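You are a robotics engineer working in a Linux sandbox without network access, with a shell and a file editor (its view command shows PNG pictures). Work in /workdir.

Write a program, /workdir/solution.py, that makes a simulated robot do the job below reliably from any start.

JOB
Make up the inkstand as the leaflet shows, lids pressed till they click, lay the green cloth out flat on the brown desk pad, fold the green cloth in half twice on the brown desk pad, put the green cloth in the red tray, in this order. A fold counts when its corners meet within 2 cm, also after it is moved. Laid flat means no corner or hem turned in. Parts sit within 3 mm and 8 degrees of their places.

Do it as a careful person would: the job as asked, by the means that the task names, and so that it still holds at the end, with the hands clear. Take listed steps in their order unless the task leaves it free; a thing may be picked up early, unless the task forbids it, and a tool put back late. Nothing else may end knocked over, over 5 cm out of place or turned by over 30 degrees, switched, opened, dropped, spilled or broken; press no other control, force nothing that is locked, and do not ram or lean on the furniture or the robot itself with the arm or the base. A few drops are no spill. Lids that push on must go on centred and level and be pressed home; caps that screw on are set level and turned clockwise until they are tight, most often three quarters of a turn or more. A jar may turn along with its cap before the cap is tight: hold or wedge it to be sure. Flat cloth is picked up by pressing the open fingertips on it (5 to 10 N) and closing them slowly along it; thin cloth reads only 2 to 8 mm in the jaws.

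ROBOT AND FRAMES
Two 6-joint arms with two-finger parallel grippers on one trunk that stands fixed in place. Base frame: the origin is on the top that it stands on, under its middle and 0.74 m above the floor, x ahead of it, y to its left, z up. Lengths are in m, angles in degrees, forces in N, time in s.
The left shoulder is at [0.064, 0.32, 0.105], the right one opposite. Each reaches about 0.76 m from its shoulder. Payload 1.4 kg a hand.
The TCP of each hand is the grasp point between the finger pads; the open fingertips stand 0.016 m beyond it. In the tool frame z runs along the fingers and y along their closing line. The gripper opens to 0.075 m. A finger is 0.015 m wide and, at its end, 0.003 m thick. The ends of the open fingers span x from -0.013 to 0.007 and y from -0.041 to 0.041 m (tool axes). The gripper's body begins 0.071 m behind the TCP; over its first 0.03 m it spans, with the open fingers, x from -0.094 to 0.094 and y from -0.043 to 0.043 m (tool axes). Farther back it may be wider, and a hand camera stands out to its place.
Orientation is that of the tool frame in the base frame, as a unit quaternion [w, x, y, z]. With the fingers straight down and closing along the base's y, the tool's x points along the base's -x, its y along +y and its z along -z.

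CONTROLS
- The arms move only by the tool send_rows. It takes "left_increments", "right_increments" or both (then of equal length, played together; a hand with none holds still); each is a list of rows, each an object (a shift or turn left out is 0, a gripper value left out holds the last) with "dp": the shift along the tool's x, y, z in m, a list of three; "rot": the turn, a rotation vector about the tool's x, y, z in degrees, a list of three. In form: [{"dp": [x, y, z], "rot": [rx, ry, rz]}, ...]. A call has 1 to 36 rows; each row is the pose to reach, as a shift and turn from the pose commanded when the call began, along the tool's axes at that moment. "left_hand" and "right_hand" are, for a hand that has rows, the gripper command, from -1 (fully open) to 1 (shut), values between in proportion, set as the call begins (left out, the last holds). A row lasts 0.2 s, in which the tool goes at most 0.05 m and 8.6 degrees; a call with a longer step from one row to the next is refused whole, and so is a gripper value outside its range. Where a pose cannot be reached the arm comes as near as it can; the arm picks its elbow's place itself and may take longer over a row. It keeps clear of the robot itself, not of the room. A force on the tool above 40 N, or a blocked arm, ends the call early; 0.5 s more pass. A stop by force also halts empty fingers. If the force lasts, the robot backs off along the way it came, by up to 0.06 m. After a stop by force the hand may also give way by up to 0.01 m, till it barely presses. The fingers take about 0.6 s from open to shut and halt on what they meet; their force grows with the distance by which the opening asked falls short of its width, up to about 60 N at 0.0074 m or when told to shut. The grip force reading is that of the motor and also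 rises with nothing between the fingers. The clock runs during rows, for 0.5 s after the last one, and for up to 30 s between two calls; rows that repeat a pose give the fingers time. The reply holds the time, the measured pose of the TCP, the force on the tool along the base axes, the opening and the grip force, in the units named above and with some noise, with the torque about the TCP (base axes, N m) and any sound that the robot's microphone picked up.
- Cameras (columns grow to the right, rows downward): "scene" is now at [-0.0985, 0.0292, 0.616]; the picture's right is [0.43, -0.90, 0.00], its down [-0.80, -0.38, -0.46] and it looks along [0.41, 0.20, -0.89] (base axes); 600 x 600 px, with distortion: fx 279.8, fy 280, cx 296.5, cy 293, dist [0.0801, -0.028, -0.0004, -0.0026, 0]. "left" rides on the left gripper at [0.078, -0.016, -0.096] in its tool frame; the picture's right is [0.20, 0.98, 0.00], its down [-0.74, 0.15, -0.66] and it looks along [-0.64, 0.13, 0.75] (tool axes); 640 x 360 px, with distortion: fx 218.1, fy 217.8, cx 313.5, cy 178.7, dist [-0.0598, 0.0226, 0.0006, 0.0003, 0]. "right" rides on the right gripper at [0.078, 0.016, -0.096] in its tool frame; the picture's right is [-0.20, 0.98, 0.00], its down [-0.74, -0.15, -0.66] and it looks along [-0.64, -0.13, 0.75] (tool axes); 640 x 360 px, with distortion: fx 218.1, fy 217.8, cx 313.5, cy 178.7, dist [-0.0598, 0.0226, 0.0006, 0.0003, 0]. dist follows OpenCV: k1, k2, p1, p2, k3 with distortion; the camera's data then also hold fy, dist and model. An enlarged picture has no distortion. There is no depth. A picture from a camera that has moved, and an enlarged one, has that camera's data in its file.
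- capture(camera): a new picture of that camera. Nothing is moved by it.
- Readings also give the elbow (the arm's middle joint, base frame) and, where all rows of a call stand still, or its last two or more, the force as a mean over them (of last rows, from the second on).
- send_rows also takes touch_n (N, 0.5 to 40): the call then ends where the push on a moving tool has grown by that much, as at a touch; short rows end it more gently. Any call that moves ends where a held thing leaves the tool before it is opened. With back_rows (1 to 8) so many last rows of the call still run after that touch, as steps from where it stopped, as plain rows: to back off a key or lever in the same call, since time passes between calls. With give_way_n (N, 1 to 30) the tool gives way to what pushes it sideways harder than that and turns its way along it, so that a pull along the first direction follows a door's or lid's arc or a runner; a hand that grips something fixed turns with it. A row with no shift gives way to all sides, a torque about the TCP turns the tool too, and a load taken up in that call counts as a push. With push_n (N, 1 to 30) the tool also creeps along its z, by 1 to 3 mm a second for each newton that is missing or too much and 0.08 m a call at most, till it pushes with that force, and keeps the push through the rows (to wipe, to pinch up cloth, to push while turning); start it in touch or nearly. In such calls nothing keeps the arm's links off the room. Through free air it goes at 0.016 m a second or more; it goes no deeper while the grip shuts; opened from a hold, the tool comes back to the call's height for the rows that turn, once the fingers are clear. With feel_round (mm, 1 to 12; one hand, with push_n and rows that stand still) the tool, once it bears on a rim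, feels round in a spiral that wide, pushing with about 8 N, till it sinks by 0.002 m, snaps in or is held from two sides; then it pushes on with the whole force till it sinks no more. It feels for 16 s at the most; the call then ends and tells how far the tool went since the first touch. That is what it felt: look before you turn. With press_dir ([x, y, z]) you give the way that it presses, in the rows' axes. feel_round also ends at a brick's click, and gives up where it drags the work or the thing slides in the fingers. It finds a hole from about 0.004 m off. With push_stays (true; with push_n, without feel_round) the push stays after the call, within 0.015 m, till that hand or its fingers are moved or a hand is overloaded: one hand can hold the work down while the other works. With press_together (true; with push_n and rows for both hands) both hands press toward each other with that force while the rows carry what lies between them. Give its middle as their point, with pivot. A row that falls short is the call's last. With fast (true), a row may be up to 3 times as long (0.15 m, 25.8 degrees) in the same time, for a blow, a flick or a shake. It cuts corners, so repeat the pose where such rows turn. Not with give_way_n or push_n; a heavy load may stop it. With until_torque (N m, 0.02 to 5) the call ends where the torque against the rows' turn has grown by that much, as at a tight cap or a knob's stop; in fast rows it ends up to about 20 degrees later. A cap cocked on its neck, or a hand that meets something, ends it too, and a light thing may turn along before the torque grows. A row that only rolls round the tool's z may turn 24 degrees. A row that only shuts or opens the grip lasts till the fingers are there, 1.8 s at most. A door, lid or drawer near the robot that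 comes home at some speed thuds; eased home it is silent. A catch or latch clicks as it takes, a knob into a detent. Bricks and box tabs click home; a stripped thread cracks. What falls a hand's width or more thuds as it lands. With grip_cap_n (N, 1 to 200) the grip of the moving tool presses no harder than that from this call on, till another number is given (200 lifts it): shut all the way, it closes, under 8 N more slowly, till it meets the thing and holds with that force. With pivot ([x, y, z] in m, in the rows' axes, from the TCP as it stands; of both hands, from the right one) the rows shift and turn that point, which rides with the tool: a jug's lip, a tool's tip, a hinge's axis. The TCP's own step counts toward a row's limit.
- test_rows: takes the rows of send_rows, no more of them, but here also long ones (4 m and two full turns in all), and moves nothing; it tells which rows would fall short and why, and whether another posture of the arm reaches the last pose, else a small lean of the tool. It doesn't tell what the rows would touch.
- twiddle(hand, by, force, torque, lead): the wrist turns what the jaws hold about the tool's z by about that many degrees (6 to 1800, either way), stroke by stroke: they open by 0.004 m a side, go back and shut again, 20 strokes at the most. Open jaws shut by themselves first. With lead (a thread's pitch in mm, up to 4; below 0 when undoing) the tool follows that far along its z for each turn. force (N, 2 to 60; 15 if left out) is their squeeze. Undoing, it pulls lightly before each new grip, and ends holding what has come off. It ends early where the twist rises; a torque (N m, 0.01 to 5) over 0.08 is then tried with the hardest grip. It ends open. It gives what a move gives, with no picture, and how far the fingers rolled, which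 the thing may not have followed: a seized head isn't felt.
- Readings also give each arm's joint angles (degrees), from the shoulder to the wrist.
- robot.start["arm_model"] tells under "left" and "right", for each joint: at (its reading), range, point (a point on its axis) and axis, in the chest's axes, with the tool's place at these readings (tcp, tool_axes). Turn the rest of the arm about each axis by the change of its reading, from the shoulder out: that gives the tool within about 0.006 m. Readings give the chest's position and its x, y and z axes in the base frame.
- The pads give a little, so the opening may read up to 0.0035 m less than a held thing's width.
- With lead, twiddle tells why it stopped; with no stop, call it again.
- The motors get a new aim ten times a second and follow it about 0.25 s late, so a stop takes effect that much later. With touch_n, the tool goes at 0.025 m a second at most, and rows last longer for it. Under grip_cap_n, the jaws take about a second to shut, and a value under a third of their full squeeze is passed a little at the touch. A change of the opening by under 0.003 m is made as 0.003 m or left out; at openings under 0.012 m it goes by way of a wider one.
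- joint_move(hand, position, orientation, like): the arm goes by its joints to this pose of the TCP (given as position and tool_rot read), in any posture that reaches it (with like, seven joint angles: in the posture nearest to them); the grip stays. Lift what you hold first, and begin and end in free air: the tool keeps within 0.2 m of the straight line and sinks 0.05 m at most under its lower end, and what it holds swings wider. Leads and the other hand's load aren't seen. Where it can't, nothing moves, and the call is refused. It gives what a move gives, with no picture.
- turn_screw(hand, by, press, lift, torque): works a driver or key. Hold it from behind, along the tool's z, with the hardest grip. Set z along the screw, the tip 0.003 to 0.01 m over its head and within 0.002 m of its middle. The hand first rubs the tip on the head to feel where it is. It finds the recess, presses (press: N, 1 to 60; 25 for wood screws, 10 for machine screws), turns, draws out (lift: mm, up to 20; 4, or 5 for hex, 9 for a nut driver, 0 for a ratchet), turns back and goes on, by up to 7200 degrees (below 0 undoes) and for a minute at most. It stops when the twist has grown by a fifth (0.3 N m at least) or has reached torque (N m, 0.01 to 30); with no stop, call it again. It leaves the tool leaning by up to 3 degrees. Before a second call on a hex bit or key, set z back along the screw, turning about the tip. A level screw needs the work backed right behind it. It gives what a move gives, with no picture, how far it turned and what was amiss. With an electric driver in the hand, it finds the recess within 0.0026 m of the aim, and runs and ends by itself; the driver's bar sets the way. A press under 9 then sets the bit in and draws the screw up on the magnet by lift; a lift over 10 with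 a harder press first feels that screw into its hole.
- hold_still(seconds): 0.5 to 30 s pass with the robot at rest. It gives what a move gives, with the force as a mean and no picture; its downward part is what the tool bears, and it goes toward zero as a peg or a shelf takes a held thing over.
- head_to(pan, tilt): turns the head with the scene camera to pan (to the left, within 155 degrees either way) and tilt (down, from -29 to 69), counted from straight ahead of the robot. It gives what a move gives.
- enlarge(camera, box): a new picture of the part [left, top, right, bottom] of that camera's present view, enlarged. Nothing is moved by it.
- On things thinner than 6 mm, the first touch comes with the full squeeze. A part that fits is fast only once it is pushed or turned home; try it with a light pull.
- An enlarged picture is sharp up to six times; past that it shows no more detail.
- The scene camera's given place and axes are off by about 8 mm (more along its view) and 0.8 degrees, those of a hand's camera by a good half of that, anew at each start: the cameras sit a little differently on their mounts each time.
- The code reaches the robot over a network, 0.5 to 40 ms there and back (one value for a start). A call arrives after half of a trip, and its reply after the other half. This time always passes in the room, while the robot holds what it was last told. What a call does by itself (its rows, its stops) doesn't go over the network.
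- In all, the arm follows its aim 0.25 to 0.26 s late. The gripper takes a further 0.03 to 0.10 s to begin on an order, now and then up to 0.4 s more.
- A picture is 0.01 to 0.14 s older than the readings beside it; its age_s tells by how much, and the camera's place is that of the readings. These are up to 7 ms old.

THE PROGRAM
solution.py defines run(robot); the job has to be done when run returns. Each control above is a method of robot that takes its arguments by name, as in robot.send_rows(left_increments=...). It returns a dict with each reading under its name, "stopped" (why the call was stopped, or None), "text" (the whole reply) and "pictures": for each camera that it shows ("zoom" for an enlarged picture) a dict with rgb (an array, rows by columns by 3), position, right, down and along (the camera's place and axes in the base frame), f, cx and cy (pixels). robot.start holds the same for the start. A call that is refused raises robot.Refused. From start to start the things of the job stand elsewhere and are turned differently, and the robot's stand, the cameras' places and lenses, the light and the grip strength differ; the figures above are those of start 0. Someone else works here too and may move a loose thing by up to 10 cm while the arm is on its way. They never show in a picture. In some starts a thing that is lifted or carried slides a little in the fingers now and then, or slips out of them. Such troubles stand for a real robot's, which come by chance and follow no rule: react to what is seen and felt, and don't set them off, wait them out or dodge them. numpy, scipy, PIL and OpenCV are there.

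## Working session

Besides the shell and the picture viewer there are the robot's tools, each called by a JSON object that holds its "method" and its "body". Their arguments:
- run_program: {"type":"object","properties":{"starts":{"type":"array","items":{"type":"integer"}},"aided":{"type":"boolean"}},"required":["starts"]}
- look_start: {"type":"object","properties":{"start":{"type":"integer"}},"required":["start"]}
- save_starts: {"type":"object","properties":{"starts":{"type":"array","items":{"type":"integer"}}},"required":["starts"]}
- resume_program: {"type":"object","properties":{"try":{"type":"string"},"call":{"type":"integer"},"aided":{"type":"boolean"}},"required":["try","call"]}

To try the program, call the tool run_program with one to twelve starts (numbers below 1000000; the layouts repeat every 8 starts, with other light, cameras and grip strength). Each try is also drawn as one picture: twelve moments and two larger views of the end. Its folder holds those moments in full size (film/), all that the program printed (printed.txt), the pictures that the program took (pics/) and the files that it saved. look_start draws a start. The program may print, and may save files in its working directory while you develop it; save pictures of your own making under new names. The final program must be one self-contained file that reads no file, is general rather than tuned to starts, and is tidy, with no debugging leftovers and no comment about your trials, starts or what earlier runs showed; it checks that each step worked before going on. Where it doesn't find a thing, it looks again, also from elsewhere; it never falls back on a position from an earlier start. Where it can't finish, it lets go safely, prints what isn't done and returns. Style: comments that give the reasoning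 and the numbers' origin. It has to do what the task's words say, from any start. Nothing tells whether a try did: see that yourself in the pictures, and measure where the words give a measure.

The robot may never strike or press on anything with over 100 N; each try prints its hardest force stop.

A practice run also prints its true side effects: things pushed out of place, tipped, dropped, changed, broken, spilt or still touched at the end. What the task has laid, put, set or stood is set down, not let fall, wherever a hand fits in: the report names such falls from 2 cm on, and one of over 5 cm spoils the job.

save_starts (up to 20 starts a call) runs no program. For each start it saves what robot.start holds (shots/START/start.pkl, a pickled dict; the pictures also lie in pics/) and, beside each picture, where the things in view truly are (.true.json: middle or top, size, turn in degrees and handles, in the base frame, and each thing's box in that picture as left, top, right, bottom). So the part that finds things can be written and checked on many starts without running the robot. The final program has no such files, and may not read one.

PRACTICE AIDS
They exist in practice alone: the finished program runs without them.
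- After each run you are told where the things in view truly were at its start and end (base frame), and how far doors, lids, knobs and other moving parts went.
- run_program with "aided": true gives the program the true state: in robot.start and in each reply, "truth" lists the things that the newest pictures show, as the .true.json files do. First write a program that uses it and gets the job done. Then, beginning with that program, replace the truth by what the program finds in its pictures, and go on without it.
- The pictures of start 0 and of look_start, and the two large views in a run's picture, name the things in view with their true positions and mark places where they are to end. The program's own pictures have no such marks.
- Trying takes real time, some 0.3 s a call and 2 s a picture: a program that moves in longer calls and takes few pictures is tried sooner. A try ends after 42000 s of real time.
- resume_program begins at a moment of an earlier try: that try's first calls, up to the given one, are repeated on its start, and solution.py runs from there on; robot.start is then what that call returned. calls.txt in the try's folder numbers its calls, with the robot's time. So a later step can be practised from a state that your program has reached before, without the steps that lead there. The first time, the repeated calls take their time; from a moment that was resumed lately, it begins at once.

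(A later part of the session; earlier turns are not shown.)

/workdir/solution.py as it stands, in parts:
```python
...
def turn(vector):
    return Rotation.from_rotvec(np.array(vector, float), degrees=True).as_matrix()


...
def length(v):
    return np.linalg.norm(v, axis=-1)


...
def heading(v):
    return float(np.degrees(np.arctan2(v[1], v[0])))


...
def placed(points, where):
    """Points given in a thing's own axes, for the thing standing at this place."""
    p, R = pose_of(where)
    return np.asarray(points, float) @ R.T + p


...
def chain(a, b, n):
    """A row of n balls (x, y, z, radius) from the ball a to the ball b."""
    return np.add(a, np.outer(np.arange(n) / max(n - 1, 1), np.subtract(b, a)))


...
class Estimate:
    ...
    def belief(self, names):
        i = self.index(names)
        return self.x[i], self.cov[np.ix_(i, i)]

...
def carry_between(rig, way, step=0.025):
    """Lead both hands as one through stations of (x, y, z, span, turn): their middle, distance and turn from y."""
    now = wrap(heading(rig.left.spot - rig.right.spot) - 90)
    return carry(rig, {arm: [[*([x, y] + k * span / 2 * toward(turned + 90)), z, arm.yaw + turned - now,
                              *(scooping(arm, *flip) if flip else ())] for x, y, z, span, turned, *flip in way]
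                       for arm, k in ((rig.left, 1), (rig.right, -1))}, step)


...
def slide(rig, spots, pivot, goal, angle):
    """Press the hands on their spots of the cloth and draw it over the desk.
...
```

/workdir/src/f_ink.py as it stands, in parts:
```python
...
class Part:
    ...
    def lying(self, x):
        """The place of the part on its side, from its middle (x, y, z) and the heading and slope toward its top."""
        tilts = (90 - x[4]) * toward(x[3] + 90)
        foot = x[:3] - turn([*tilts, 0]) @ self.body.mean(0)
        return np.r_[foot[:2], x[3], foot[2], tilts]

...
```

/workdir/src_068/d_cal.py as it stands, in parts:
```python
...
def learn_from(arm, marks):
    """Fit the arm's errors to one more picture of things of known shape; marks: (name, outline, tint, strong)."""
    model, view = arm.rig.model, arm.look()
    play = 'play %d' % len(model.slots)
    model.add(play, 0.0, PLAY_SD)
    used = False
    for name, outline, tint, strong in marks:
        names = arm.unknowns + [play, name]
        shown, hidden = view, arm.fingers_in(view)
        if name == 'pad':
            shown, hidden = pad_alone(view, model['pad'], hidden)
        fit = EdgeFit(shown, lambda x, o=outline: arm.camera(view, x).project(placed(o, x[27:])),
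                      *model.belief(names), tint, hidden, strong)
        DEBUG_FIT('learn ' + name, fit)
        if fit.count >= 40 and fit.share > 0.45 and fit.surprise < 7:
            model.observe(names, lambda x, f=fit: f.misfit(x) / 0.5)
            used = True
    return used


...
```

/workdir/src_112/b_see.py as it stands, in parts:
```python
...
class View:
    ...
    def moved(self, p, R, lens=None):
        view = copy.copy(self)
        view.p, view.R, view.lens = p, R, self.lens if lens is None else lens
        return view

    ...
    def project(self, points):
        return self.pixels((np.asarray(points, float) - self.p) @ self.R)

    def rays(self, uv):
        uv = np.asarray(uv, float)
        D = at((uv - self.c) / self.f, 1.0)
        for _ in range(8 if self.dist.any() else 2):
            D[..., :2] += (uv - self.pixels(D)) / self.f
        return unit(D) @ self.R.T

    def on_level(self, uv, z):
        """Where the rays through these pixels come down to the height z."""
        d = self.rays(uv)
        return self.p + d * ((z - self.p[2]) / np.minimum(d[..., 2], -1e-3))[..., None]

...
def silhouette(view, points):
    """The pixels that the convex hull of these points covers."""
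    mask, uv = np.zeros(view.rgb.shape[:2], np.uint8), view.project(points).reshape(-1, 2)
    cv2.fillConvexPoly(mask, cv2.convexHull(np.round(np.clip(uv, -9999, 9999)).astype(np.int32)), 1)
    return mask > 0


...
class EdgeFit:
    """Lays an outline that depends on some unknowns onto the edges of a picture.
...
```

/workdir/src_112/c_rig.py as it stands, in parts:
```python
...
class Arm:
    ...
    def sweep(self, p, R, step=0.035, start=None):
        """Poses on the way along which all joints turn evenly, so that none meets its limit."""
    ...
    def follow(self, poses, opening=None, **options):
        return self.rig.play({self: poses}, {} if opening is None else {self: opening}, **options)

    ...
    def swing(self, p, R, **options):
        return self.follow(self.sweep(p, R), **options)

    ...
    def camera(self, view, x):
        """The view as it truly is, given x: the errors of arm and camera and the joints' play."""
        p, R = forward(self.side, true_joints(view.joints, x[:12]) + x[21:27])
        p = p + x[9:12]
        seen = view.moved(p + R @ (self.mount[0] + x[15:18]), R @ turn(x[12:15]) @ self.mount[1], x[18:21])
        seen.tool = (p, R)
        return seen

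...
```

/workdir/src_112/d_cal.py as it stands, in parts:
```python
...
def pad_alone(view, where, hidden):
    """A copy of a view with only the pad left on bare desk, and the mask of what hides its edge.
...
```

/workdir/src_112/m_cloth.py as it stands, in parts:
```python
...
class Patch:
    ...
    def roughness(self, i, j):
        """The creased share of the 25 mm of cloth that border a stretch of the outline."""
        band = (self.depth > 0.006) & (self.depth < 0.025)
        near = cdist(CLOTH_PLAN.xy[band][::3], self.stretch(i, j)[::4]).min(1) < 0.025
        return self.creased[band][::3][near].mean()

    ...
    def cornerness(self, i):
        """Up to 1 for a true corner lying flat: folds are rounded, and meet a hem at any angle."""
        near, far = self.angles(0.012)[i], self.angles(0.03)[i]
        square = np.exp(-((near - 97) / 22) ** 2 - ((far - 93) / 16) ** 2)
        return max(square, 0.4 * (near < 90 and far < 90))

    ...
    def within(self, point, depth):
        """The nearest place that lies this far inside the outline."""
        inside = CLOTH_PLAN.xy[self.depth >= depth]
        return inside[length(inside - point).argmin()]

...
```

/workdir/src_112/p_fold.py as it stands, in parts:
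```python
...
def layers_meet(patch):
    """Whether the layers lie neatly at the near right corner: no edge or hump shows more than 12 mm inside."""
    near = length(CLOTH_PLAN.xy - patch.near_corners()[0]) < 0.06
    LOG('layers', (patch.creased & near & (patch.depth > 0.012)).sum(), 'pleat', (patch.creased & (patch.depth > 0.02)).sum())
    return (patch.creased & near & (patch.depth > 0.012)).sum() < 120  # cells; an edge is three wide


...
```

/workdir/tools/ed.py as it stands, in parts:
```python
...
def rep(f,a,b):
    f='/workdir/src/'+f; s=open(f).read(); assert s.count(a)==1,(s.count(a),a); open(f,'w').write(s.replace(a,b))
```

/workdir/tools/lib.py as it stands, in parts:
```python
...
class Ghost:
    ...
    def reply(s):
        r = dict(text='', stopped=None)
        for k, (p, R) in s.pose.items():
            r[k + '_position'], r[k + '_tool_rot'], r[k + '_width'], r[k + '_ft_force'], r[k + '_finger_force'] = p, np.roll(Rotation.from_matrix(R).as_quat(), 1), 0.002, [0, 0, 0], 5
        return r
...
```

```bash
cd /workdir && cat src/f_ink.py; cat /tmp/fs.py; cat /tmp/mk.py
```

```text
# ------------------------------------------------------- inkstand: shapes

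# All sizes were measured in calibrated pictures. The base's x runs along it, its rail is at +y.
BASE_TOP, BASE_SIZE = 0.024, (0.236, 0.080)
BASE_OUTLINE = np.concatenate(
    [segment([-0.118, -0.04, BASE_TOP], [0.118, -0.04, BASE_TOP], 60), arc(0, 0, BASE_TOP, 0.0128, 24, 0, -360),
     segment([0.118, -0.04, BASE_TOP], [0.118, 0.02, BASE_TOP], 16),
     segment([-0.118, 0.02, BASE_TOP], [-0.118, -0.04, BASE_TOP], 16)]
    + [polygon(rectangle(x, 0, BASE_TOP, 0.0396, 0.0396)[::-1], 10) for x in (-0.048, 0.048)]
    + [arc(x, 0, BASE_TOP, 0.0108, 24, 0, -360) for x in (-0.098, 0.098)])
BASE_BALLS = np.concatenate([chain([-0.10, y, 0.02, 0.025], [0.10, y, 0.02, 0.025], 8) for y in (-0.02, 0.02)])
RAIL = np.r_[rectangle(0, 0.034, BASE_TOP, 0.236, 0.012), rectangle(0, 0.034, 0.033, 0.236, 0.012)]  # as red as a pen
PALE_WOOD = np.array([0.8, 0.7, -0.5])  # brighter and yellower than both the holes and the desk
HOLE_FLOOR, TRAY_FLOOR = 0.012, 0.005
WORK = Plan((0.0, 0.28), (0.44, 0.80), 0.002)  # the desk beside the left arm
# What sets a part off from its ground, as weights for the logarithms of red, green and blue.
TINTS = {'red': [1.0, -0.6, -0.4], 'blue': [-1.0, 0.1, 0.9], 'gold': [0.5, 0.5, -1.0],
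         'copper': [1.0, -0.5, -0.5], 'steel': [0.0] * 3, 'glossy': [0.0] * 3}


def colours(view):
    """How surely each pixel has each colour; the ramps lie between the hues measured on the things."""
    hue, bright = hues(view, 0.8), np.log(blur(view.rgb.max(-1), 0.8) + 3)
    grey = (length(hue) < 0.4) & (bright > np.median(bright))
    a, b = np.moveaxis(hue - (commonest(hue[grey], 0.04) if grey.any() else 0), -1, 0)
    bright -= np.percentile(bright, 70)

    def ramp(value, start, end):
        return np.clip((value - start) / (end - start), 0, 1).astype(np.float32)

    lit = ramp(bright, -1.7, -1.3)
    return {'red': ramp(a + b, 0.15, 0.35) * ramp(a, 0.15, 0.3) * lit, 'blue': ramp(b - a, 0.2, 0.35) * lit,
            'gold': ramp(-b - a, 0.25, 0.45) * lit, 'copper': ramp(a, 0.35, 0.48) * ramp(a + b, 0.45, 0.25) * lit,
            'dark': ramp(bright, -0.5, -1.0), 'steel': ramp(np.hypot(a, b), 0.35, 0.2) * ramp(bright, -0.6, -0.2)}


class Part:
    """A part of the inkstand: its shape (in mm), where it is and where it belongs.

    slot is its place along the base; host is the part that it goes on or in, if not the base.
    """

    def __init__(self, kind, colour, slot, host=None):
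        self.kind, self.colour, self.slot, self.host = kind, colour, slot, host
        self.name = '%s %s' % (colour, kind)
        self.where, self.stood, self.seated, self.upset = None, None, False, False
        self.entry, self.home = BASE_TOP, HOLE_FLOOR  # heights of its foot on entering and when home
        self.on_top, self.beneath = [], []  # inner edges that show besides its outline, from either end
        self.brass = lathe((1, 9))  # a neck or nib, which tells its ends apart; else a speck within
        # Each sign is a colour, whether it must or must not show, and the points where.
        if kind == 'inkwell':
            self.width, self.height, self.grasp = 0.038, 0.043, 0.017
            self.body = np.r_[rectangle(0, 0, 0, 0.0374, 0.0374), rectangle(0, 0, 0.0338, 0.0374, 0.0374)]
            self.brass = lathe((9.75, 34), (9.75, 41.3))
            self.on_top = [self.brass, lathe((6.9, 43.1))]
            self.signs = [(colour, 1, lathe((16, 4), (16, 30))), (colour, 0, lathe((5, 41))), (colour, 0, lathe((42, 17)))]
        elif kind == 'lid':
            self.width, self.height, self.grasp = 0.028, 0.019, 0.0035
            self.body = lathe((13.9, 0), (13.9, 14.3), (11, 16.6), (6, 18.3), (1, 19))
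            self.beneath = [lathe((13.9, 0)), lathe((10.4, 0))]
            self.signs = [(colour, 1, lathe((11, 3), (11, 13), (4, 10))), (colour, 0, lathe((24, 9)))]
            self.entry, self.home = HOLE_FLOOR + 0.043, HOLE_FLOOR + 0.034
        elif kind == 'socket':
            self.width, self.height, self.grasp = 0.020, 0.034, 0.017
            self.body = lathe((9.4, 0), (10, 3), (10, 34))
            self.on_top, self.beneath = [lathe((10, 34)), lathe((6, 34))], [lathe((9.4, 0))]
            self.signs = [(colour, 1, lathe((8.2, 34))), ('dark', 1, lathe((4, 34)))]
        elif kind == 'shaker':
            self.width, self.height, self.grasp = 0.024, 0.045, 0.021
            self.body = lathe((11.4, 0), (11.9, 2), (11.9, 40), (8.4, 44.8))
            self.beneath = [lathe((11.4, 0))]
            self.signs = [(colour, 1, lathe((9, 4), (9, 22), (8, 40))), (colour, 0, lathe((22, 22)))]
        else:
            self.width, self.height, self.grasp = 0.012, 0.122, 0.062
            self.body = lathe((5.5, 32), (6, 42), (6, 100), (3.1, 122))  # what shows above a hole
            self.brass = lathe((1.3, 0), (4.4, 9), (5, 24))
            self.signs = [(colour, 1, lathe((3, 45), (3, 70), (3, 95), (1, 115))), (colour, 0, lathe((16, 55), (14, 100)))]
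            self.entry, self.home = HOLE_FLOOR + 0.034, HOLE_FLOOR + 0.006

    def balls(self, where=(0, 0, 0)):
        radius = min(self.width / 2, 0.009)
        spots = rectangle(0, 0, 0, *[self.width - 2 * radius] * 2) * (1.1 if self.kind == 'inkwell' else 0.75)
        levels = np.linspace(radius, self.height - radius, 2 + int(self.height / 0.02))
        return np.c_[placed(np.concatenate([at(spots, z) for z in levels]), where), np.full(4 * len(levels), radius)]

    def grasp_at(self, where):
        return placed([0, 0, self.grasp], where)

    def likeness(self, view, shades, spots):
        """From 0 to 1, how much the picture looks as if the part stood on each of these spots."""
        score = 1.0
        for colour, wanted, points in self.signs:
            uv = view.project(spots[..., None, :] + points[::6])
            share = sample(shades[colour], uv) * view.inside(uv)
            score = score * (share.mean(-1) ** 2 if wanted else 1 - share.mean(-1))
        return score

    def fit(self, view, hidden, where, sd, frame=None):
        """Lay the part's edges on a picture, starting from a place, which may count from a frame (p, R).

        A pen with a frame is in the hand or among the other parts, where any change of colour is taken for its edge.
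        """
        (p, R), (foot, axes) = frame or pose_of([0, 0, 0]), pose_of(where)
        eye = ((view.p - p) @ R - foot) @ axes  # an end counts as seen from 10 degrees off its plane
        inner = self.on_top if unit(eye - self.height * UP)[2] > 0.17 else self.beneath if unit(eye)[2] < -0.17 else []
        edges = [(self.colour, self.body)] + [('glossy', edge) for edge in inner]
        if frame and self.kind == 'pen':
            edges = [('glossy', np.r_[self.brass, self.body])]

        def pixels(points, x):
            return view.project(placed(points, x) @ R.T + p)

        outline = np.concatenate([contour(body, pixels(body, where), 48) for _, body in edges])
        tints = np.repeat([TINTS[colour] for colour, _ in edges], 48, 0)
        return EdgeFit(view, lambda x: pixels(outline, x), where, np.diag(np.square(sd)), tints, hidden, 0.3)

    def sightings(self, view, hidden):
        """Fits of parts like this one that stand in a picture; where it is expected, less proof will do."""
        shades = {colour: shade * (1 - hidden) for colour, shade in colours(view).items()}
        score, found = blur(self.likeness(view, shades, at(WORK.xy, TRAY_FLOOR)), 0.7), []
        square, lean = self.kind == 'inkwell', 2.5 if self.kind == 'pen' else 0.01  # pens have play in their holes
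        sd = np.array([0.002, 0.002, 10 if square else 0.01, 0.0002, lean, lean])
        for _ in range(3):
            spot, sure = WORK.xy[np.unravel_index(score.argmax(), score.shape)], score.max()
            if sure < 0.08:
                break
            score[length(WORK.xy - spot) < 0.025] = 0
            fit = max((self.fit(view, hidden, [*spot, yaw, TRAY_FLOOR, 0, 0], sd)
                       for yaw in ((0, 30, 60) if square else (0,))), key=lambda fit: fit.count)
            free = np.r_[1, 1, 1, 1, [length(fit.x[4:]) > 2] * 2]  # a pen stands upright, or leans by 3 degrees or more
            fit = self.fit(view, hidden, fit.x * free, sd * free * 0.5)
            expected = self.where is not None and length(self.where[:2] - fit.x[:2]) < 0.01
            if fit.share + sure < 1.0: LOG('   sight', self.name, fit.x[:3], 'sure %.2f share %.2f' % (sure, fit.share), expected, ERR(self, fit.x))
            if fit.share + sure > (0.6 if expected else 0.9) and fit.found.mean() > (0.35 if expected else 0.5):
                found.append(fit)
        return found

    def lying(self, x):
        """The place of the part on its side, from its middle (x, y, z) and the heading and slope toward its top."""
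        tilts = (90 - x[4]) * toward(x[3] + 90)
        foot = x[:3] - turn([*tilts, 0]) @ self.body.mean(0)
        return np.r_[foot[:2], x[3], foot[2], tilts]

    def examine(self, view, hidden, spot):
        """The part's place on this spot: on its foot, on its head or on its side, whichever fits a close view best."""
        guesses = [np.r_[spot[:2], 0, spot[2], 0, 0], np.r_[spot[:2], 0, spot[2] + self.height, 0, 180]]
        guesses += [self.lying(np.r_[spot + self.width / 2 * UP, way, 0]) for way in range(0, 360, 15)]
        fits = [self.fit(view, hidden, guess, [0.004, 0.004, 0.01, 0.002, 3, 3]) for guess in guesses]
        for fit in sorted(fits, key=lambda fit: -fit.clarity)[:1]: DEBUG_FIT('examine', fit); LOG('examine', [round(f.clarity) for f in fits], fit.x, TRUE(self)); DUMP('exam', view, hidden=hidden > 0, spot=spot, kind=(self.kind, self.colour), truth=TRUE(self))
        return max(fits, key=lambda fit: fit.clarity).x

    def find_fallen(self, sights):
        """The place on its side in which the part best fills its colours in all these (view, hidden)."""
        sights = [(view, {colour: (shade - 0.3) * (1 - hidden) for colour, shade in colours(view).items()})
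                  for view, hidden in sights]
        body = self.body[::1 + len(self.body) // 60]
        halo = body + 0.008 * unit(body * [1, 1, 0]) + 0.008 * np.sign(body - body.mean(0)) * UP

        def score(x):
            total = 0.0
            for view, votes in sights:
                filled, brass, near = (silhouette(view, placed(points, self.lying(x))) for points in (body, self.brass[::4], halo))
                pixels = (votes[self.colour][filled].sum() + 2 * votes['gold'][brass & ~filled].sum()
                          - votes[self.colour][near & ~filled].clip(0).sum())
                total += pixels * ((x[:3] - view.p) @ view.R[:, 2] / view.f[0]) ** 2
            return total / (self.width * self.height)

        cells = np.stack([at(WORK.xy, self.width / 2 + z) for z in np.arange(0, 0.035, 0.005)])
        votes = sum(sample(votes[self.colour] - blur(votes[self.colour], 25), uv) * view.inside(uv)
                    for view, votes in sights for uv in [view.project(cells)])
        middle = cells[largest(votes > 0.6 * votes.max(), votes)].mean(0)
        rng, found = np.random.default_rng(0), []
        way = max(range(0, 180, 10), key=lambda way: score(np.r_[middle, way, 0]))
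        for x in (np.r_[middle, way, 0], np.r_[middle, way + 180, 0]):
            best = score(x)
            for scale in np.geomspace(1, 0.1, 250):
                tried = x + scale * rng.normal(size=5) * [0.005, 0.005, 0.004, 8, 5]
                best, x = max((best, x), (score(tried), tried), key=lambda option: option[0])
            found.append((best, x))
        LOG('fallen', self.name, [(round(float(best), 2), x) for best, x in found])
        best, x = max(found, key=lambda option: option[0])
        if best < 0.5:
            raise Trouble('the %s is not to be found' % self.name)
        return self.lying(x)
exec(open('/workdir/tools/lib.py').read())
ims=[]
for run,name,vs,hs,tr in pickle.load(open('/tmp/fallen.pkl','rb')):
    if 'socket' not in name: continue
    maps=[]
    for vd,h in zip(vs,hs):
        v=View.__new__(View); v.__dict__=vd; v.rgb=v.rgb.astype(np.float32)
        c=colours(v); blue=np.log(blur(v.rgb[...,2],0.8)+10)
        g=np.clip((blue-ndimage.grey_opening(blue,size=15)-0.2)/0.2,0,1)*c['steel']*(1-h)
        uv=v.project(at(WORK.xy,0.02)); seen=v.inside(uv)*(1-sample(h.astype(np.float32),uv))
        maps.append((blur(sample(g.astype(np.float32),uv)*seen,3),seen))
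        if len(maps)==2: ims.append(cv2.resize(v.rgb*0.6+g[...,None]*[0,255,0],(464,261)))
    m=sum(a for a,b in maps)/(sum(b for a,b in maps)+1.5); ims.append(cv2.resize(m/m.max()*255,(308,261)))
    cs=[]
    for k in range(3):
        s=WORK.xy[np.unravel_index(m.argmax(),m.shape)]; cs.append((s.round(3).tolist(),round(float(m.max()),2))); m[length(WORK.xy-s)<0.03]=0
    print(run,tr[-1],cs)
show(ims,4)
exec(open('/workdir/tools/lib.py').read())
import ast
out=[]
for run in sorted(glob.glob('/workdir/runs/113_*')):
    L=open(run+'/log.txt').read().split('\n'); pics=sorted(glob.glob(run+'/pics/*_left.png'),key=lambda f:int(f.split('/')[-1].split('_')[0]))
    th=lambda f:np.asarray(Image.open(f).convert('L').resize((32,18),Image.BOX),float).ravel()
    T=np.array([th(f) for f in pics]); sv=sorted(glob.glob(run+'/d*_survey.jpg')); k=0; mark=None; cur=[]; last=0
    for i,l in enumerate(L):
        if 'MARK' in l: mark=l.split()[-1]
        if 'DROP' in l: name=' '.join(l.split()[3:5]); fresh=True
        if '] survey' in l:
            if '(0.33, 0.54, 0)' in l: cur=[]
            j=last+int(length(T[last:]-th(sv[k])).argmin()); cur.append(pics[j]); k+=1
            if len(cur)==9 and fresh:
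                fresh=False; rig,ex=offline(run.split('/')[-1]+'/mark_%s.pkl'%mark); I=Inkstand(rig)
                for p,(w,s,st) in zip(I.parts,ex['ink'][0]): p.seated,p.stood=s,st; I.note(p,w)
                I.note_base(ex['ink'][1]); rig.left.width=0.075
                vs=[rig.left.adopt(View(loadpic(f))) for f in cur]; tr=ast.literal_eval(l[l.index(') [')+2:])
                hs=[]
                for v in vs:
                    h=np.maximum(I.behind_seated(v,I.base),silhouette(v,placed(RAIL,I.base)))
                    for p in I.parts:
                        if p.where is not None and not p.seated: h=np.maximum(h,grown(silhouette(v,placed(p.body,p.where)),4))
                    hs.append(h>0); v.rgb=v.rgb.astype(np.uint8)
                out.append((run[-2:],name,[v.__dict__ for v in vs],hs,tr)); print(run[-2:],name,tr)
pickle.dump(out,open('/tmp/fallen.pkl','wb'))
```

```bash
cd /workdir && cat src/c_rig.py; awk 'length>130{print FILENAME": "FNR": "$0}' /tmp/tidy.py; grep -n "on_level\|\.tool\b\|\.force\b" src/*.py | cut -c1-170
```

```text
# ------------------------------------------------------------------- arms

FULL_OPENING = 0.076  # m of opening for a gripper command of -1; the jaws stop at 0.075
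TIP = 0.016           # the fingertips stand this far beyond the TCP
TOE, HEEL = 0.006, -0.008  # the flat end of a finger along the tool's x, felt by pressing it down aslant
# Each start has its own errors. The arm: six joint offsets and the sag of three joints (degrees)
# and a shift of the whole (m). A camera: turn (degrees) and shift (m) on its mount, and its lens.
ARM_SD = [1.2, 1.0, 1.0, 3.0, 3.0, 3.0, 0.7, 1.2, 1.2, 0.012, 0.012, 0.006]
HAND_CAMERA_SD = [0.5] * 3 + [0.006] * 3 + [0.006] * 3
HEAD_CAMERA_SD = [0.9] * 3 + [0.010] * 3 + [0.006] * 3
PLAY_SD = [0.08, 0.08, 0.08, 0.2, 0.2, 0.2]  # degrees; backlash, different after every move
TIPS = np.array([0.004, 0.0, TIP])  # the point between the very ends of the fingers
BACK = -0.025  # behind this x, and behind the left arm, stands the leaflet
EASEL = rot('y', -30)[:, 0]  # the way it faces; it leans back, so the arm may reach over its foot
POLE = np.r_[[[0, 0, 0.02, 0.055]], chain([0, 0, 0.06, 0.036], [-0.16, 0, 0.58, 0.036], 16)]  # bears the head
FOOT_PLATE = np.concatenate([chain([x, 0.205, 0, 0.012], [x, 0.395, 0, 0.012], 12) for x in (0.035, 0.06, 0.082)])  # the left arm's


def over(tips, R):
    """The pose that puts the fingertips at this point."""
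    return np.asarray(tips, float) - R @ TIPS, R


def between(a, b, share):
    return a[0] + (b[0] - a[0]) * share, a[1] @ turn(turn_of(a[1].T @ b[1]) * share)


def rows_for(a, b, step):
    """Rows needed between two poses; 7 degrees a row stay under the limit of 8.6."""
    return max(1, int(np.ceil(max(length(b[0] - a[0]) / step, length(turn_of(a[1].T @ b[1])) / 7))))


def true_joints(q, errors):
    """Joint angles as they truly are, from those read. A joint sags as its load reaches out."""
    upper, fore, hand = np.radians([q[1], q[1] + q[2] - ELBOW_STRAIGHT, q[1] + q[2] + q[3]])
    hand_out = np.sin(hand) * np.sin(np.radians(q[4]))
    fore_out = np.sin(fore) - 1 + 0.3 * hand_out
    sag = errors[6:9] * [np.sin(upper) - 0.3 + 0.7 * fore_out, fore_out, hand_out]
    return q + errors[:6] + np.r_[0, sag, 0, 0]


class Posture:
    """An arm in some pose, and its room to each limit: 1 or more is comfortable, at 0 it is met.

    The robot keeps clear of itself by its readings, so that part is judged by them too.
    """

    def __init__(self, arm, pose, opening=None):
        self.pose, read = pose, arm.as_read(pose)
        shape = hand_balls(arm.side, arm.opening if opening is None else opening)
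        hand, links, (upper, fore) = carried(shape, pose), link_balls(arm.side, *pose), link_balls(arm.side, *read)
        self.balls = np.concatenate([hand, *links])
        self.as_read = np.r_[carried(shape, read), upper, fore]
        q, short = inverse(arm.side, *read), length(arm.truly(read)[0] - pose[0])
        joints = np.r_[np.minimum(q - RANGES[:, 0], RANGES[:, 1] - q), q[2] - ELBOW_STRAIGHT - 10 - 1000 * short]
        bulky, laden = hand[hand[:, 3] > 0.015], np.r_[hand, links[1], carried(arm.load, pose)]
        desk, outer = (bulky[:, 2] - bulky[:, 3]).min(), np.r_[hand, links[0][-1:]] if arm.side == 'left' else hand
        things = min([gap(laden, balls) for balls in arm.rig.obstacles.values()] + [desk])
        easel = ((outer[:, :3] - [BACK, 0, 0]) @ EASEL - outer[:, 3]).min()
        itself = gap(self.as_read[:len(shape)], np.r_[upper, POLE])
        self.room = np.r_[joints / 8, itself / 0.015, things / 0.01, easel / 0.012]

    def apart(self, other):
        """Room to the other arm; the balls may fall short of its true shape by 10 mm."""
        return min(gap(self.balls, other.balls) / 0.018, gap(self.as_read, other.as_read) / 0.022)


class Arm:
    """One arm. All poses that go in and out are true ones; only aim and read are the motors'."""

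    def __init__(self, rig, side):
        self.rig, self.side = rig, side
        start = rig.robot.start
        self.take_readings(start)
        self.aim, self.opening = self.read, self.width
        self.load = np.zeros((0, 4))  # balls that fill what it holds, in the tool's axes
        self.yaw, self.tilt = 0.0, (0, 0, 0)  # how it last stood on the cloth
        self.inner = 0  # the side, along the tool's y, of the finger that lies under scooped cloth
        model, camera = start['arm_model'][side], View(start['pictures'][side])
        R = Rotation.from_matrix(np.array(model['tool_axes']).T).as_matrix()
        self.mount = (R.T @ (camera.p - self.read[0]), R.T @ camera.R)
        self.lens = camera.moved(*self.mount)  # the whole picture, in the tool's axes
        self.unknowns = [side + ' arm', side + ' camera']
        rig.model.add(self.unknowns[0], 0.0, ARM_SD)
        rig.model.add(self.unknowns[1], 0.0, HAND_CAMERA_SD)

    def take_readings(self, reply):
        w, x, y, z = reply[self.side + '_tool_rot']
        self.read = (np.array(reply[self.side + '_position'], float), Rotation.from_quat([x, y, z, w]).as_matrix())
        self.width = reply[self.side + '_width']; self.SQ = reply[self.side + '_finger_force']
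        self.force = np.array(reply[self.side + '_ft_force'], float)

    def truly(self, pose):
        errors = self.rig.model[self.unknowns[0]]
        p, R = forward(self.side, true_joints(inverse(self.side, *pose), errors))
        return p + errors[9:], R

    def as_read(self, pose):
        errors = self.rig.model[self.unknowns[0]]
        wanted = inverse(self.side, pose[0] - errors[9:], pose[1])
        q = wanted
        for _ in range(3):
            q = q + wanted - true_joints(q, errors)
        return forward(self.side, q)

    @property
    def pose(self):
        return self.truly(self.read)

    @property
    def goal(self):
        return self.truly(self.aim)

    @property
    def tips(self):
        p, R = self.pose
        return p + R @ TIPS

    @property
    def spot(self):
        p, R = self.goal
        return p + sole(R)

    @property
    def other(self):
        return self.rig.right if self is self.rig.left else self.rig.left

    def outward(self, point):
        return heading(np.asarray(point)[:2] - FOOT[self.side][:2])

    @property
    def posture(self):
        return Posture(self, self.goal)

    def ease(self, pose, other=None, opening=None):
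        posture = Posture(self, pose, opening)
        return min(posture.room.min(), posture.apart(other) if other else np.inf)

    def lean(self, tips, yaw, pitch=0):
        """The pose for the fingertips at this point that leans in or out no more than it must."""
        out = self.outward(tips)
        wanted = down(np.clip(wrap(yaw - out), -105, 105), pitch)
        tried = []
        for tilt in sorted(range(-60, 101, 3), key=abs):
            pose = over(tips, rot('z', out) @ rot('y', -tilt) @ wanted)
            tried.append((self.ease(pose), pose))
            if tried[-1][0] >= 1:
                break
        return max(tried, key=lambda option: option[0])[1]

    def raised(self, pose, rise):
        """A pose this much higher. The wrist cannot keep the fingers down up there, so they may lean out."""
        tips, out = pose[0] + pose[1] @ TIPS + rise * UP, self.outward(pose[0])
        for tilt in range(0, 60, 2):
            high = over(tips, rot('z', out) @ rot('y', -tilt) @ rot('z', -out) @ pose[1])
            if inverse(self.side, *self.as_read(high))[3] < RANGES[3, 1] - 4:
                break
        return high

    def line(self, p, R=None, step=0.03, start=None):
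        start = start or self.goal
        end = (np.asarray(p, float), start[1] if R is None else R)
        n = rows_for(start, end, step)
        return [between(start, end, k / n) for k in range(1, n + 1)]

    def sweep(self, p, R, step=0.035, start=None):
        """Poses on the way along which all joints turn evenly, so that none meets its limit."""
        a, b = (inverse(self.side, *self.as_read(pose)) for pose in (start or self.goal, (np.asarray(p, float), R)))
        n = 2
        while True:
            poses = [forward(self.side, a + (b - a) * k / n) for k in range(n + 1)]
            worst = max(max(length(u[0] - v[0]) / step, length(turn_of(u[1].T @ v[1])) / 7)
                        for u, v in zip(poses, poses[1:]))
            if worst <= 1:
                return [self.truly(pose) for pose in poses[1:]]
            n = max(n + 1, int(n * worst))

    def way(self, p, R, start=None):
        """A clear way through free air: one sweep, or else two by the shortest of many detours."""
        ends, other = [start or self.goal, (np.asarray(p, float), R)], self.other.posture
        a, b = (inverse(self.side, *self.as_read(pose)) for pose in ends)
        least = min(1.0, *(self.ease(pose, other) for pose in ends)) - 0.15
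        lowest = min((p + R @ TIPS)[2] for p, R in ends) - 0.015

        def clear(q):
            pose = self.truly(forward(self.side, q))
            return (pose[0] + pose[1] @ TIPS)[2] > lowest and self.ease(pose, other) > least

        def open_between(a, b):
            return all(map(clear, np.linspace(a, b, 2 + int(np.abs(b - a).max() / 2.5))))

        if open_between(a, b):
            return self.sweep(*ends[1], start=ends[0])
        rng = np.random.default_rng(0)
        detours = a + (b - a) * rng.random((600, 6)) + rng.normal(size=(600, 6)) * np.linspace(5, 45, 600)[:, None]
        for q in sorted(detours, key=lambda q: length(q - a) + length(q - b)):
            if (RANGES[:, 0] < q).all() and (q < RANGES[:, 1]).all() and open_between(q, a) and open_between(q, b):
                first = self.sweep(*self.truly(forward(self.side, q)), start=ends[0])
                return first + self.sweep(*ends[1], start=first[-1])
        raise Trouble('the %s arm finds no clear way' % self.side)

    def go(self, p, R, **options):
        return self.follow(self.way(p, R), **options)

    def follow(self, poses, opening=None, **options):
        return self.rig.play({self: poses}, {} if opening is None else {self: opening}, **options)

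    def move(self, p, R=None, step=0.03, **options):
        return self.follow(self.line(p, R, step), **options)

    def swing(self, p, R, **options):
        return self.follow(self.sweep(p, R), **options)

    def grip(self, opening, rows=3, **options):
        return self.follow([self.goal] * rows, opening, rest=0, **options)

    def camera(self, view, x):
        """The view as it truly is, given x: the errors of arm and camera and the joints' play."""
        p, R = forward(self.side, true_joints(view.joints, x[:12]) + x[21:27])
        p = p + x[9:12]
        seen = view.moved(p + R @ (self.mount[0] + x[15:18]), R @ turn(x[12:15]) @ self.mount[1], x[18:21])
        seen.tool = (p, R)
        return seen

    def from_tool(self, view, x=None):
        """The view in the tool's axes."""
        x = self.rig.model[self.unknowns[1]] if x is None else x
        return view.moved(self.mount[0] + x[3:6], turn(x[:3]) @ self.mount[1], x[6:9])

    def look(self, points=None, border=10):
        """A picture from the hand; with points (in the tool's axes), enlarged around them."""
        view = self.rig.shoot(self.side, self.from_tool(self.lens), points, border)
        return self.adopt(view)

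    def adopt(self, view):
        R = view.R @ self.mount[1].T
        view.joints, view.width = inverse(self.side, view.p - R @ self.mount[0], R), self.width
        return self.camera(view, np.r_[self.rig.model.belief(self.unknowns)[0], np.zeros(6)])

    def fingers_in(self, view, grow=0.002):
        """An image that is 1 where the gripper hides the view (hulls measured in its pictures)."""
        mask, local = np.zeros(view.rgb.shape[:2], np.float32), self.from_tool(view)
        finger = np.array([[0.007, 0, 0.017], [0.007, 0.004, 0.017], [0.0, 0, 0.017], [0.009, 0.008, -0.006],
                           [0.009, 0.027, -0.052], [0.009, 0, -0.052], [-0.035, 0, -0.045], [-0.08, 0, -0.07],
                           [-0.03, 0.03, -0.08], [-0.015, 0, -0.012]])
        hulls = [(finger + [0, view.width / 2, 0]) * [1, s, 1] for s in (-1, 1)]
        hulls.append(np.array([[x, y, z] for y in (-0.07, 0.07) for x, z in ((-0.095, -0.066), (0.0, -0.11))]))
        for hull in hulls:
            corners = cv2.convexHull(np.round(np.clip(local.project(hull), -9999, 9999)).astype(np.int32))
            cv2.fillConvexPoly(mask, corners, 1.0)
            cv2.polylines(mask, [corners], True, 1.0, 1 + int(2 * grow * view.f[0] / 0.12))
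        return mask


class Rig:
    """The robot, with a model of the errors of its arms and cameras that it fits as it looks."""

    def __init__(self, robot):
        self.robot, self.model, self.obstacles, self.clicked = robot, Estimate(), {}, False
        self.pad_colour, self.brink, self.rehearsing = None, None, False
        self.model.add('head camera', 0.0, HEAD_CAMERA_SD)
        self.left, self.right = Arm(self, 'left'), Arm(self, 'right')
        self.arms = (self.right, self.left)
        self.head = View(robot.start['pictures']['scene'])

    def play(self, paths, openings=None, rest=2, free=True, **options):
        """Move the arms along their lists of poses, together.

        rest rows let the lagging arms arrive. free says that the move ends touching nothing.
        """
        n = max(len(path) for path in paths.values()) + rest
        paths = {arm: [arm.as_read(pose) for pose in path] for arm, path in paths.items()}
        paths = {arm: path + path[-1:] * (n - len(path)) for arm, path in paths.items()}
        for arm, opening in (openings or {}).items():
            arm.opening = opening
            options[arm.side + '_hand'] = float(np.clip(1 - 2 * opening / FULL_OPENING, -1, 1))
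        if self.rehearsing:
            for arm, path in paths.items():
                arm.aim, arm.read, arm.width = path[-1], path[-1], max(arm.opening, 2 * EMPTY)
            return
        done = 0
        while done < n:
            # A call takes 36 rows, and a turn is told without ambiguity up to half a circle.
            count = 1
            while done + count < n and count < 36 and all(
                    length(turn_of(arm.aim[1].T @ path[done + count][1])) < 165 for arm, path in paths.items()):
                count += 1
            rows = {arm.side + '_increments': [{'dp': (arm.aim[1].T @ (p - arm.aim[0])).tolist(),
                                                'rot': turn_of(arm.aim[1].T @ R).tolist()}
                                               for p, R in path[done:done + count]] for arm, path in paths.items()}
            try:
                reply = self.robot.send_rows(**rows, **options)
            except self.robot.Refused as refusal:
                raise Trouble(str(refusal)) from refusal
            done += count
            short = np.array(re.findall(r'short by ([\d.]+) m and ([\d.]+) deg', reply['text']) or [[9, 9]], float)
            reply['cut'] = bool(reply['stopped']) or ('out of reach' in reply['text'] and (short > [0.004, 6]).any())
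            self.clicked |= any(sound in line for line in reply['text'].splitlines() if line.startswith('heard')
                                for sound in ('snap', 'click'))
            for arm in (self.left, self.right):
                arm.take_readings(reply)
            for arm, path in paths.items():
                arm.aim = path[done - 1]
                # Stops and pushes shift the commanded pose unseen; at rest it is the pose read.
                astray = length(arm.aim[0] - arm.read[0]) > 0.002 or length(turn_of(arm.aim[1].T @ arm.read[1])) > 0.8
                if reply['cut'] or 'push_n' in options or (free and rest and done == n and astray):
                    arm.aim = arm.read
            if reply['cut']:
                raise Trouble(reply['stopped'] or 'a pose was out of reach')

    def can_do(self, action):
        """Whether the arms have room for all moves of an action, which is only thought through."""
        states, self.rehearsing = [dict(vars(arm)) for arm in self.arms], True
        try:
            action()
            return True
        except Trouble:
            return False
        finally:
            self.rehearsing = False
            for arm, state in zip(self.arms, states):
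                vars(arm).update(state)

    def travel(self, stations, step=0.025, **options):
        """Take the arms through their lists of poses, reaching each station at the same moment."""
        paths = {arm: [arm.goal] for arm in stations}
        for poses in zip(*stations.values()):
            n = max(rows_for(path[-1], pose, step) for path, pose in zip(paths.values(), poses))
            for path, pose in zip(paths.values(), poses):
                path += [between(path[-1], pose, k / n) for k in range(1, n + 1)]
        both = [list(map(Posture, self.arms, poses))
                for poses in zip(*(paths.get(arm, itertools.repeat(arm.goal)) for arm in self.arms))]
        room = [right.apart(left) for right, left in both]
        if min(room) < min(0.15, room[0] - 0.1):
            raise Trouble('the arms would meet')
        if self.rehearsing and (min(room) < 0.45 or min(each.room.min() for pair in both for each in pair) < 0.2):
            raise Trouble('the arms would have too little room to spare')
        return self.play({arm: path[1:] for arm, path in paths.items()}, **options)

    def shoot(self, camera, whole, points, border):
        if points is None:
            return View(self.robot.capture(camera=camera)['pictures'][camera])
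        uv = whole.project(points).reshape(-1, 2)
        low, high = np.clip(uv.min(0) - border, 0, whole.size), np.clip(uv.max(0) + border, 0, whole.size)
        half = whole.size / 2 * max(((high - low) / whole.size).max(), 1 / 6)  # sharp up to six times
        middle = np.clip((low + high) / 2, half, whole.size - half)
        box = np.round(np.r_[middle - half, middle + half]).astype(int).tolist()
        return View(self.robot.enlarge(camera=camera, box=box)['pictures']['zoom'])

    def turn_head(self, pan, tilt):
        self.robot.head_to(pan=pan, tilt=tilt)
        self.head = self.shoot('scene', self.head, None, 0)

    def head_camera(self, view, x):
        p, R = view.given
        return view.moved(p + R @ x[3:6], R @ turn(x[:3]), x[6:9])

    def look(self, points=None, border=6):
        """A picture from the head; with points, enlarged around them."""
        return self.adopt(self.shoot('scene', self.adopt(self.head), points, border))

    def adopt(self, view):
        view.given = (view.p, view.R)
        return self.head_camera(view, self.model['head camera'])




def push(arm, poses, force, opening=None, **options):
    return arm.follow(poses, opening, rest=0, push_n=force, press_dir=(arm.aim[1].T @ -UP).tolist(), **options)


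def press(arm, force, rows=4):
    """Creep down until the hand bears with this force; it goes on pressing afterwards."""
    for _ in range(6):
        before = arm.tips[2]
        push(arm, [arm.goal] * rows, force)
        if before - arm.tips[2] < 0.0015:
            return
/tmp/tidy.py: 553: FOOT_PLATE = np.concatenate([chain([x, 0.205, 0, 0.012], [x, 0.395, 0, 0.012], 12) for x in (0.035, 0.06, 0.082)])  # the left arm's
/tmp/tidy.py: 997:             sights.append((arm.unknowns + [play, name], *(pad_alone(view, model[name], hidden) if name == 'pad' else (view, hidden))))
/tmp/tidy.py: 1000:         return EdgeFit(view, lambda x: arm.camera(view, x).project(placed(outline, x[27:])), *model.belief(names), tint, hidden, strong)
/tmp/tidy.py: 1270:                 filled, brass, near = (silhouette(view, placed(points, self.lying(x))) for points in (body, self.brass[::4], halo))
/tmp/tidy.py: 1920:                 found.append((-4 * whole + np.interp(length(chord), [0.09, 0.16, 0.31, 0.33, 0.36], [3.5, 2, 0, 0, 4]) + crooked / 0.02
/tmp/tidy.py: 2297:         slide(rig, dict(zip(rig.arms, spots)), ends.mean(0), [x, y if first else ends[:, 1].mean()], 90 - heading(ends[1] - ends[0]))
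/tmp/tidy.py: 2325:     spots = dict(zip(rig.arms, spots)) if spots[1][1] - spots[0][1] > 0.13 else {rig.right: patch.within(np.mean(spots, 0), 0.015)}
/tmp/tidy.py: 2531:     carry_between(rig, [(*placed([x - lead, aside, z], [*ends.mean(0), turned]), span + 0.003, turned) for x, z in way], step=0.01)
src/b_see.py:43:    def on_level(self, uv, z):
src/c_rig.py:91:        self.force = np.array(reply[self.side + '_ft_force'], float)
src/c_rig.py:222:        seen.tool = (p, R)
src/g_ink.py:411:                LOG('  bear', force, self.rig.clicked, self.arm.force)
src/n_cloth.py:216:                      for where in places[1:]] for arm, spot in spots.items()}, 0.008); f1 = [np.r_[(arm.read[0] - arm.aim[0])[:2] * 1000, arm.force[2]
```

```bash
cd /workdir && sed -n 36,52p src/b_see.py; grep -n "sights.append((arm.unknowns" -B14 -A8 src/d_cal.py; grep -n "found.append((-4 \* whole" -B2 -A3 src/*.py; grep -n "slide(rig, dict(zip(rig.arms, spots)), ends.mean" -B2 -A1 src/*.py; grep -n "spots = dict(zip(rig.arms, spots)) if" -B2 -A2 src/*.py; grep -n "carry_between(rig, \[(\*placed(\[x - lead" -B2 -A1 src/*.py; grep -n " & " src/p_fold.py
```

```text
    def rays(self, uv):
        uv = np.asarray(uv, float)
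        D = at((uv - self.c) / self.f, 1.0)
        for _ in range(8 if self.dist.any() else 2):
            D[..., :2] += (uv - self.pixels(D)) / self.f
        return unit(D) @ self.R.T

    def on_level(self, uv, z):
        """Where the rays through these pixels come down to the height z."""
        d = self.rays(uv)
        return self.p + d * ((z - self.p[2]) / np.minimum(d[..., 2], -1e-3))[..., None]

    def inside(self, uv, border=3):
        return ((uv > border) & (uv < self.size - 1 - border)).all(-1)


def sample(image, uv):
69-
70-def learn_from(arm, poses, name, outline, tint, strong, share):
71-    """Fit the arm's errors to its views, from these poses, of a thing of known shape; returns how many served.
72-
73-    A view serves if this share of the outline is found in it. The clearest is taken in first, which leaves
74-    the doubtful ones less play to settle on a wrong edge.
75-    """
76-    model, sights, used = arm.rig.model, [], 0
77-    for pose in poses:
78-        if arm.ease(pose) > 0.2:
79-            arm.go(*pose)
80-            view, play = arm.look(), 'play %d' % len(model.slots)
81-            model.add(play, 0.0, PLAY_SD)
82-            hidden = np.maximum(arm.fingers_in(view), behind(view, np.r_[FOOT_PLATE, POLE], 0.015))
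83:            sights.append((arm.unknowns + [play, name], *(pad_alone(view, model[name], hidden) if name == 'pad' else (view, hidden))))
84-
85-    def fitted(names, view, hidden):
86-        return EdgeFit(view, lambda x: arm.camera(view, x).project(placed(outline, x[27:])), *model.belief(names), tint, hidden, strong)
87-
88-    for sight in sorted(sights, key=lambda sight: -fitted(*sight).clarity):
89-        fit = fitted(*sight)
90-        DEBUG_FIT('learn ' + name, fit)
91-        if fit.count >= 40 and fit.share > share and fit.surprise < 10 * fit.share:
src/m_cloth.py-118-                crooked = np.ptp(stretch @ toward(heading(chord) + 90))
src/m_cloth.py-119-                whole = abs(length(chord) - CLOTH_SIDE) < 0.017 and crooked < 0.015 and self.area > 0.6 * CLOTH_SIDE ** 2
src/m_cloth.py:120:                found.append((-4 * whole + np.interp(length(chord), [0.09, 0.16, 0.31, 0.33, 0.36], [3.5, 2, 0, 0, 4]) + crooked / 0.02
src/m_cloth.py-121-                              + 8 * self.roughness(i, j) - 1.5 * (self.cornerness(i) + self.cornerness(j)), i, j))
src/m_cloth.py-122-        return sorted(found)
src/m_cloth.py-123-
src/p_fold.py-43-            x, pulls = rig.brink + (0.012 if pulls else jut), pulls + 1
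src/p_fold.py-44-        ends[jutting, 0] = x
src/p_fold.py:45:        slide(rig, dict(zip(rig.arms, spots)), ends.mean(0), [x, y if first else ends[:, 1].mean()], 90 - heading(ends[1] - ends[0]))
src/p_fold.py-46-        patch = inspect(rig)
src/p_fold.py-71-        return slide(rig, spots, ends.mean(0), [near, lane(rig)], 90 - way)
src/p_fold.py-72-    spots = [patch.within([rig.brink - 0.16, patch.middle[1] + side], 0.015) for side in (-0.11, 0.11)]
src/p_fold.py:73:    spots = dict(zip(rig.arms, spots)) if spots[1][1] - spots[0][1] > 0.13 else {rig.right: patch.within(np.mean(spots, 0), 0.015)}
src/p_fold.py-74-    slide(rig, spots, patch.middle, [patch.middle[0] - 0.07, lane(rig) - 0.02], 0)
src/p_fold.py-75-
src/p_fold.py-283-    turned = heading(ends[1] - ends[0]) - 90
src/p_fold.py-284-    way = [(0, 0.026), (0.007, 0.008)]  # the held edge recedes by 4 mm as it falls, and the lower creeps on by 3
src/p_fold.py:285:    carry_between(rig, [(*placed([x - lead, aside, z], [*ends.mean(0), turned]), span + 0.003, turned) for x, z in way], step=0.01)
src/p_fold.py-286-    rig.look(); CLOTH('down')
50:    across = CLOTH_PLAN.xy[patch.mask & (np.abs(CLOTH_PLAN.xy[..., 0] - rig.brink + 0.008) < 0.003), 1]
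190:    off = (length(q - np.roll(q, -1, 0)) - [along_y, along_x] * 2) * np.where(seen & np.roll(seen, -1), 1, 0.6)
200:    LOG('layers', (patch.creased & near & (patch.depth > 0.012)).sum(), 'pleat', (patch.creased & (patch.depth > 0.02)).sum())
201:    return (patch.creased & near & (patch.depth > 0.012)).sum() < 120  # cells; an edge is three wide
206:    return (patch.creased & (patch.depth > 0.02)).sum() > 500
327:    if not (layers_meet(patch) & is_oblong(patch, HALF, HALF, 0.014)) or is_pleated(patch):
```

```bash
cd /workdir && cat > /tmp/e.py <<'EOF'
exec(open('/workdir/tools/ed.py').read())
rep('b_see.py','''    def on_level(self, uv, z):
        """Where the rays through these pixels come down to the height z."""
        d = self.rays(uv)
        return self.p + d * ((z - self.p[2]) / np.minimum(d[..., 2], -1e-3))[..., None]

''','')
rep('c_rig.py','''    def swing(self, p, R, **options):
        return self.follow(self.sweep(p, R), **options)

''','')
rep('c_rig.py','''        seen = view.moved(p + R @ (self.mount[0] + x[15:18]), R @ turn(x[12:15]) @ self.mount[1], x[18:21])
        seen.tool = (p, R)
        return seen
''','''        return view.moved(p + R @ (self.mount[0] + x[15:18]), R @ turn(x[12:15]) @ self.mount[1], x[18:21])
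''')
rep('c_rig.py',"self.force = np.array(reply[self.side + '_ft_force'], float)\n","self.force = np.array(reply[self.side + '_ft_force'], float)  # DEBUG\n")
rep('c_rig.py','''FOOT_PLATE = np.concatenate([chain([x, 0.205, 0, 0.012], [x, 0.395, 0, 0.012], 12) for x in (0.035, 0.06, 0.082)])  # the left arm's
''','''# The plate on which the left arm stands.
FOOT_PLATE = np.concatenate([chain([x, 0.205, 0, 0.012], [x, 0.395, 0, 0.012], 12) for x in (0.035, 0.06, 0.082)])
''')
rep('d_cal.py','''            sights.append((arm.unknowns + [play, name], *(pad_alone(view, model[name], hidden) if name == 'pad' else (view, hidden))))
''','''            if name == 'pad':
                view, hidden = pad_alone(view, model[name], hidden)
            sights.append((arm.unknowns + [play, name], view, hidden))
''')
rep('d_cal.py','''        return EdgeFit(view, lambda x: arm.camera(view, x).project(placed(outline, x[27:])), *model.belief(names), tint, hidden, strong)
''','''        return EdgeFit(view, lambda x: arm.camera(view, x).project(placed(outline, x[27:])),
                       *model.belief(names), tint, hidden, strong)
''')
rep('m_cloth.py','''                found.append((-4 * whole + np.interp(length(chord), [0.09, 0.16, 0.31, 0.33, 0.36], [3.5, 2, 0, 0, 4]) + crooked / 0.02
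                              + 8 * self.roughness(i, j) - 1.5 * (self.cornerness(i) + self.cornerness(j)), i, j))
''','''                misfit = np.interp(length(chord), [0.09, 0.16, 0.31, 0.33, 0.36], [3.5, 2, 0, 0, 4])
                found.append((misfit - 4 * whole + crooked / 0.02 + 8 * self.roughness(i, j)
                              - 1.5 * (self.cornerness(i) + self.cornerness(j)), i, j))
''')
rep('p_fold.py','''        slide(rig, dict(zip(rig.arms, spots)), ends.mean(0), [x, y if first else ends[:, 1].mean()], 90 - heading(ends[1] - ends[0]))
''','''        slide(rig, dict(zip(rig.arms, spots)), ends.mean(0), [x, y if first else ends[:, 1].mean()],
              90 - heading(ends[1] - ends[0]))
''')
rep('p_fold.py','''    spots = dict(zip(rig.arms, spots)) if spots[1][1] - spots[0][1] > 0.13 else {rig.right: patch.within(np.mean(spots, 0), 0.015)}
''','''    room_for_both = spots[1][1] - spots[0][1] > 0.13
    spots = dict(zip(rig.arms, spots)) if room_for_both else {rig.right: patch.within(np.mean(spots, 0), 0.015)}
''')
rep('p_fold.py','''    carry_between(rig, [(*placed([x - lead, aside, z], [*ends.mean(0), turned]), span + 0.003, turned) for x, z in way], step=0.01)
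''','''    carry_between(rig, [(*placed([x - lead, aside, z], [*ends.mean(0), turned]), span + 0.003, turned)
                        for x, z in way], step=0.01)
''')
rep('p_fold.py','layers_meet(patch) & is_oblong','layers_meet(patch) and is_oblong')
rep('f_ink.py','''                filled, brass, near = (silhouette(view, placed(points, self.lying(x))) for points in (body, self.brass[::4], halo))
''','''                filled, brass, near = (silhouette(view, placed(points, self.lying(x)))
                                       for points in (body, self.brass[::4], halo))
''')
EOF
python3 /tmp/e.py; grep -n "on_level\|\.tool\b\|\.swing" src/* tools/*.py *.txt 2>/dev/null | cut -c1-120 | head; python3 tools/final.py && cp solution.py tidy_116.py
```

```text
src/exp_cal.txt:6:    R.swing([0.36, -0.03, 0.17], down(50, 25))
src/exp_cal.txt:7:    R.swing([0.33, 0.03, 0.12], down(85, 15))
src/exp_cal.txt:11:        R.swing(p, down(*o)); learn_from(R, [PAD_MARK])
src/exp_cal.txt:12:    R.swing([0.38, -0.25, 0.15], down(10, 10))
src/exp_cal.txt:13:    L.swing([0.2, 0.55, 0.2], down(20, 25))
src/exp_cal.txt:14:    L.swing([0.33, 0.33, 0.2], down(0, 25))
src/exp_cal.txt:15:    L.swing([0.33, 0.28, 0.12], down(-85))
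src/exp_cal.txt:19:        L.swing(p, down(*o)); learn_from(L, [PAD_MARK])
src/exp_cal.txt:20:    L.swing([0.33, 0.33, 0.2], down(0, 25))
src/exp_cal.txt:21:    L.swing([0.10, 0.60, 0.2], down(80, 25))
unused globals []
unused methods []
unused attributes []
2630 lines; 0 over 130; longest 128
semicolon 1997 wishes gives each arm's (point, R); the turns are kept small and near to those before.
```

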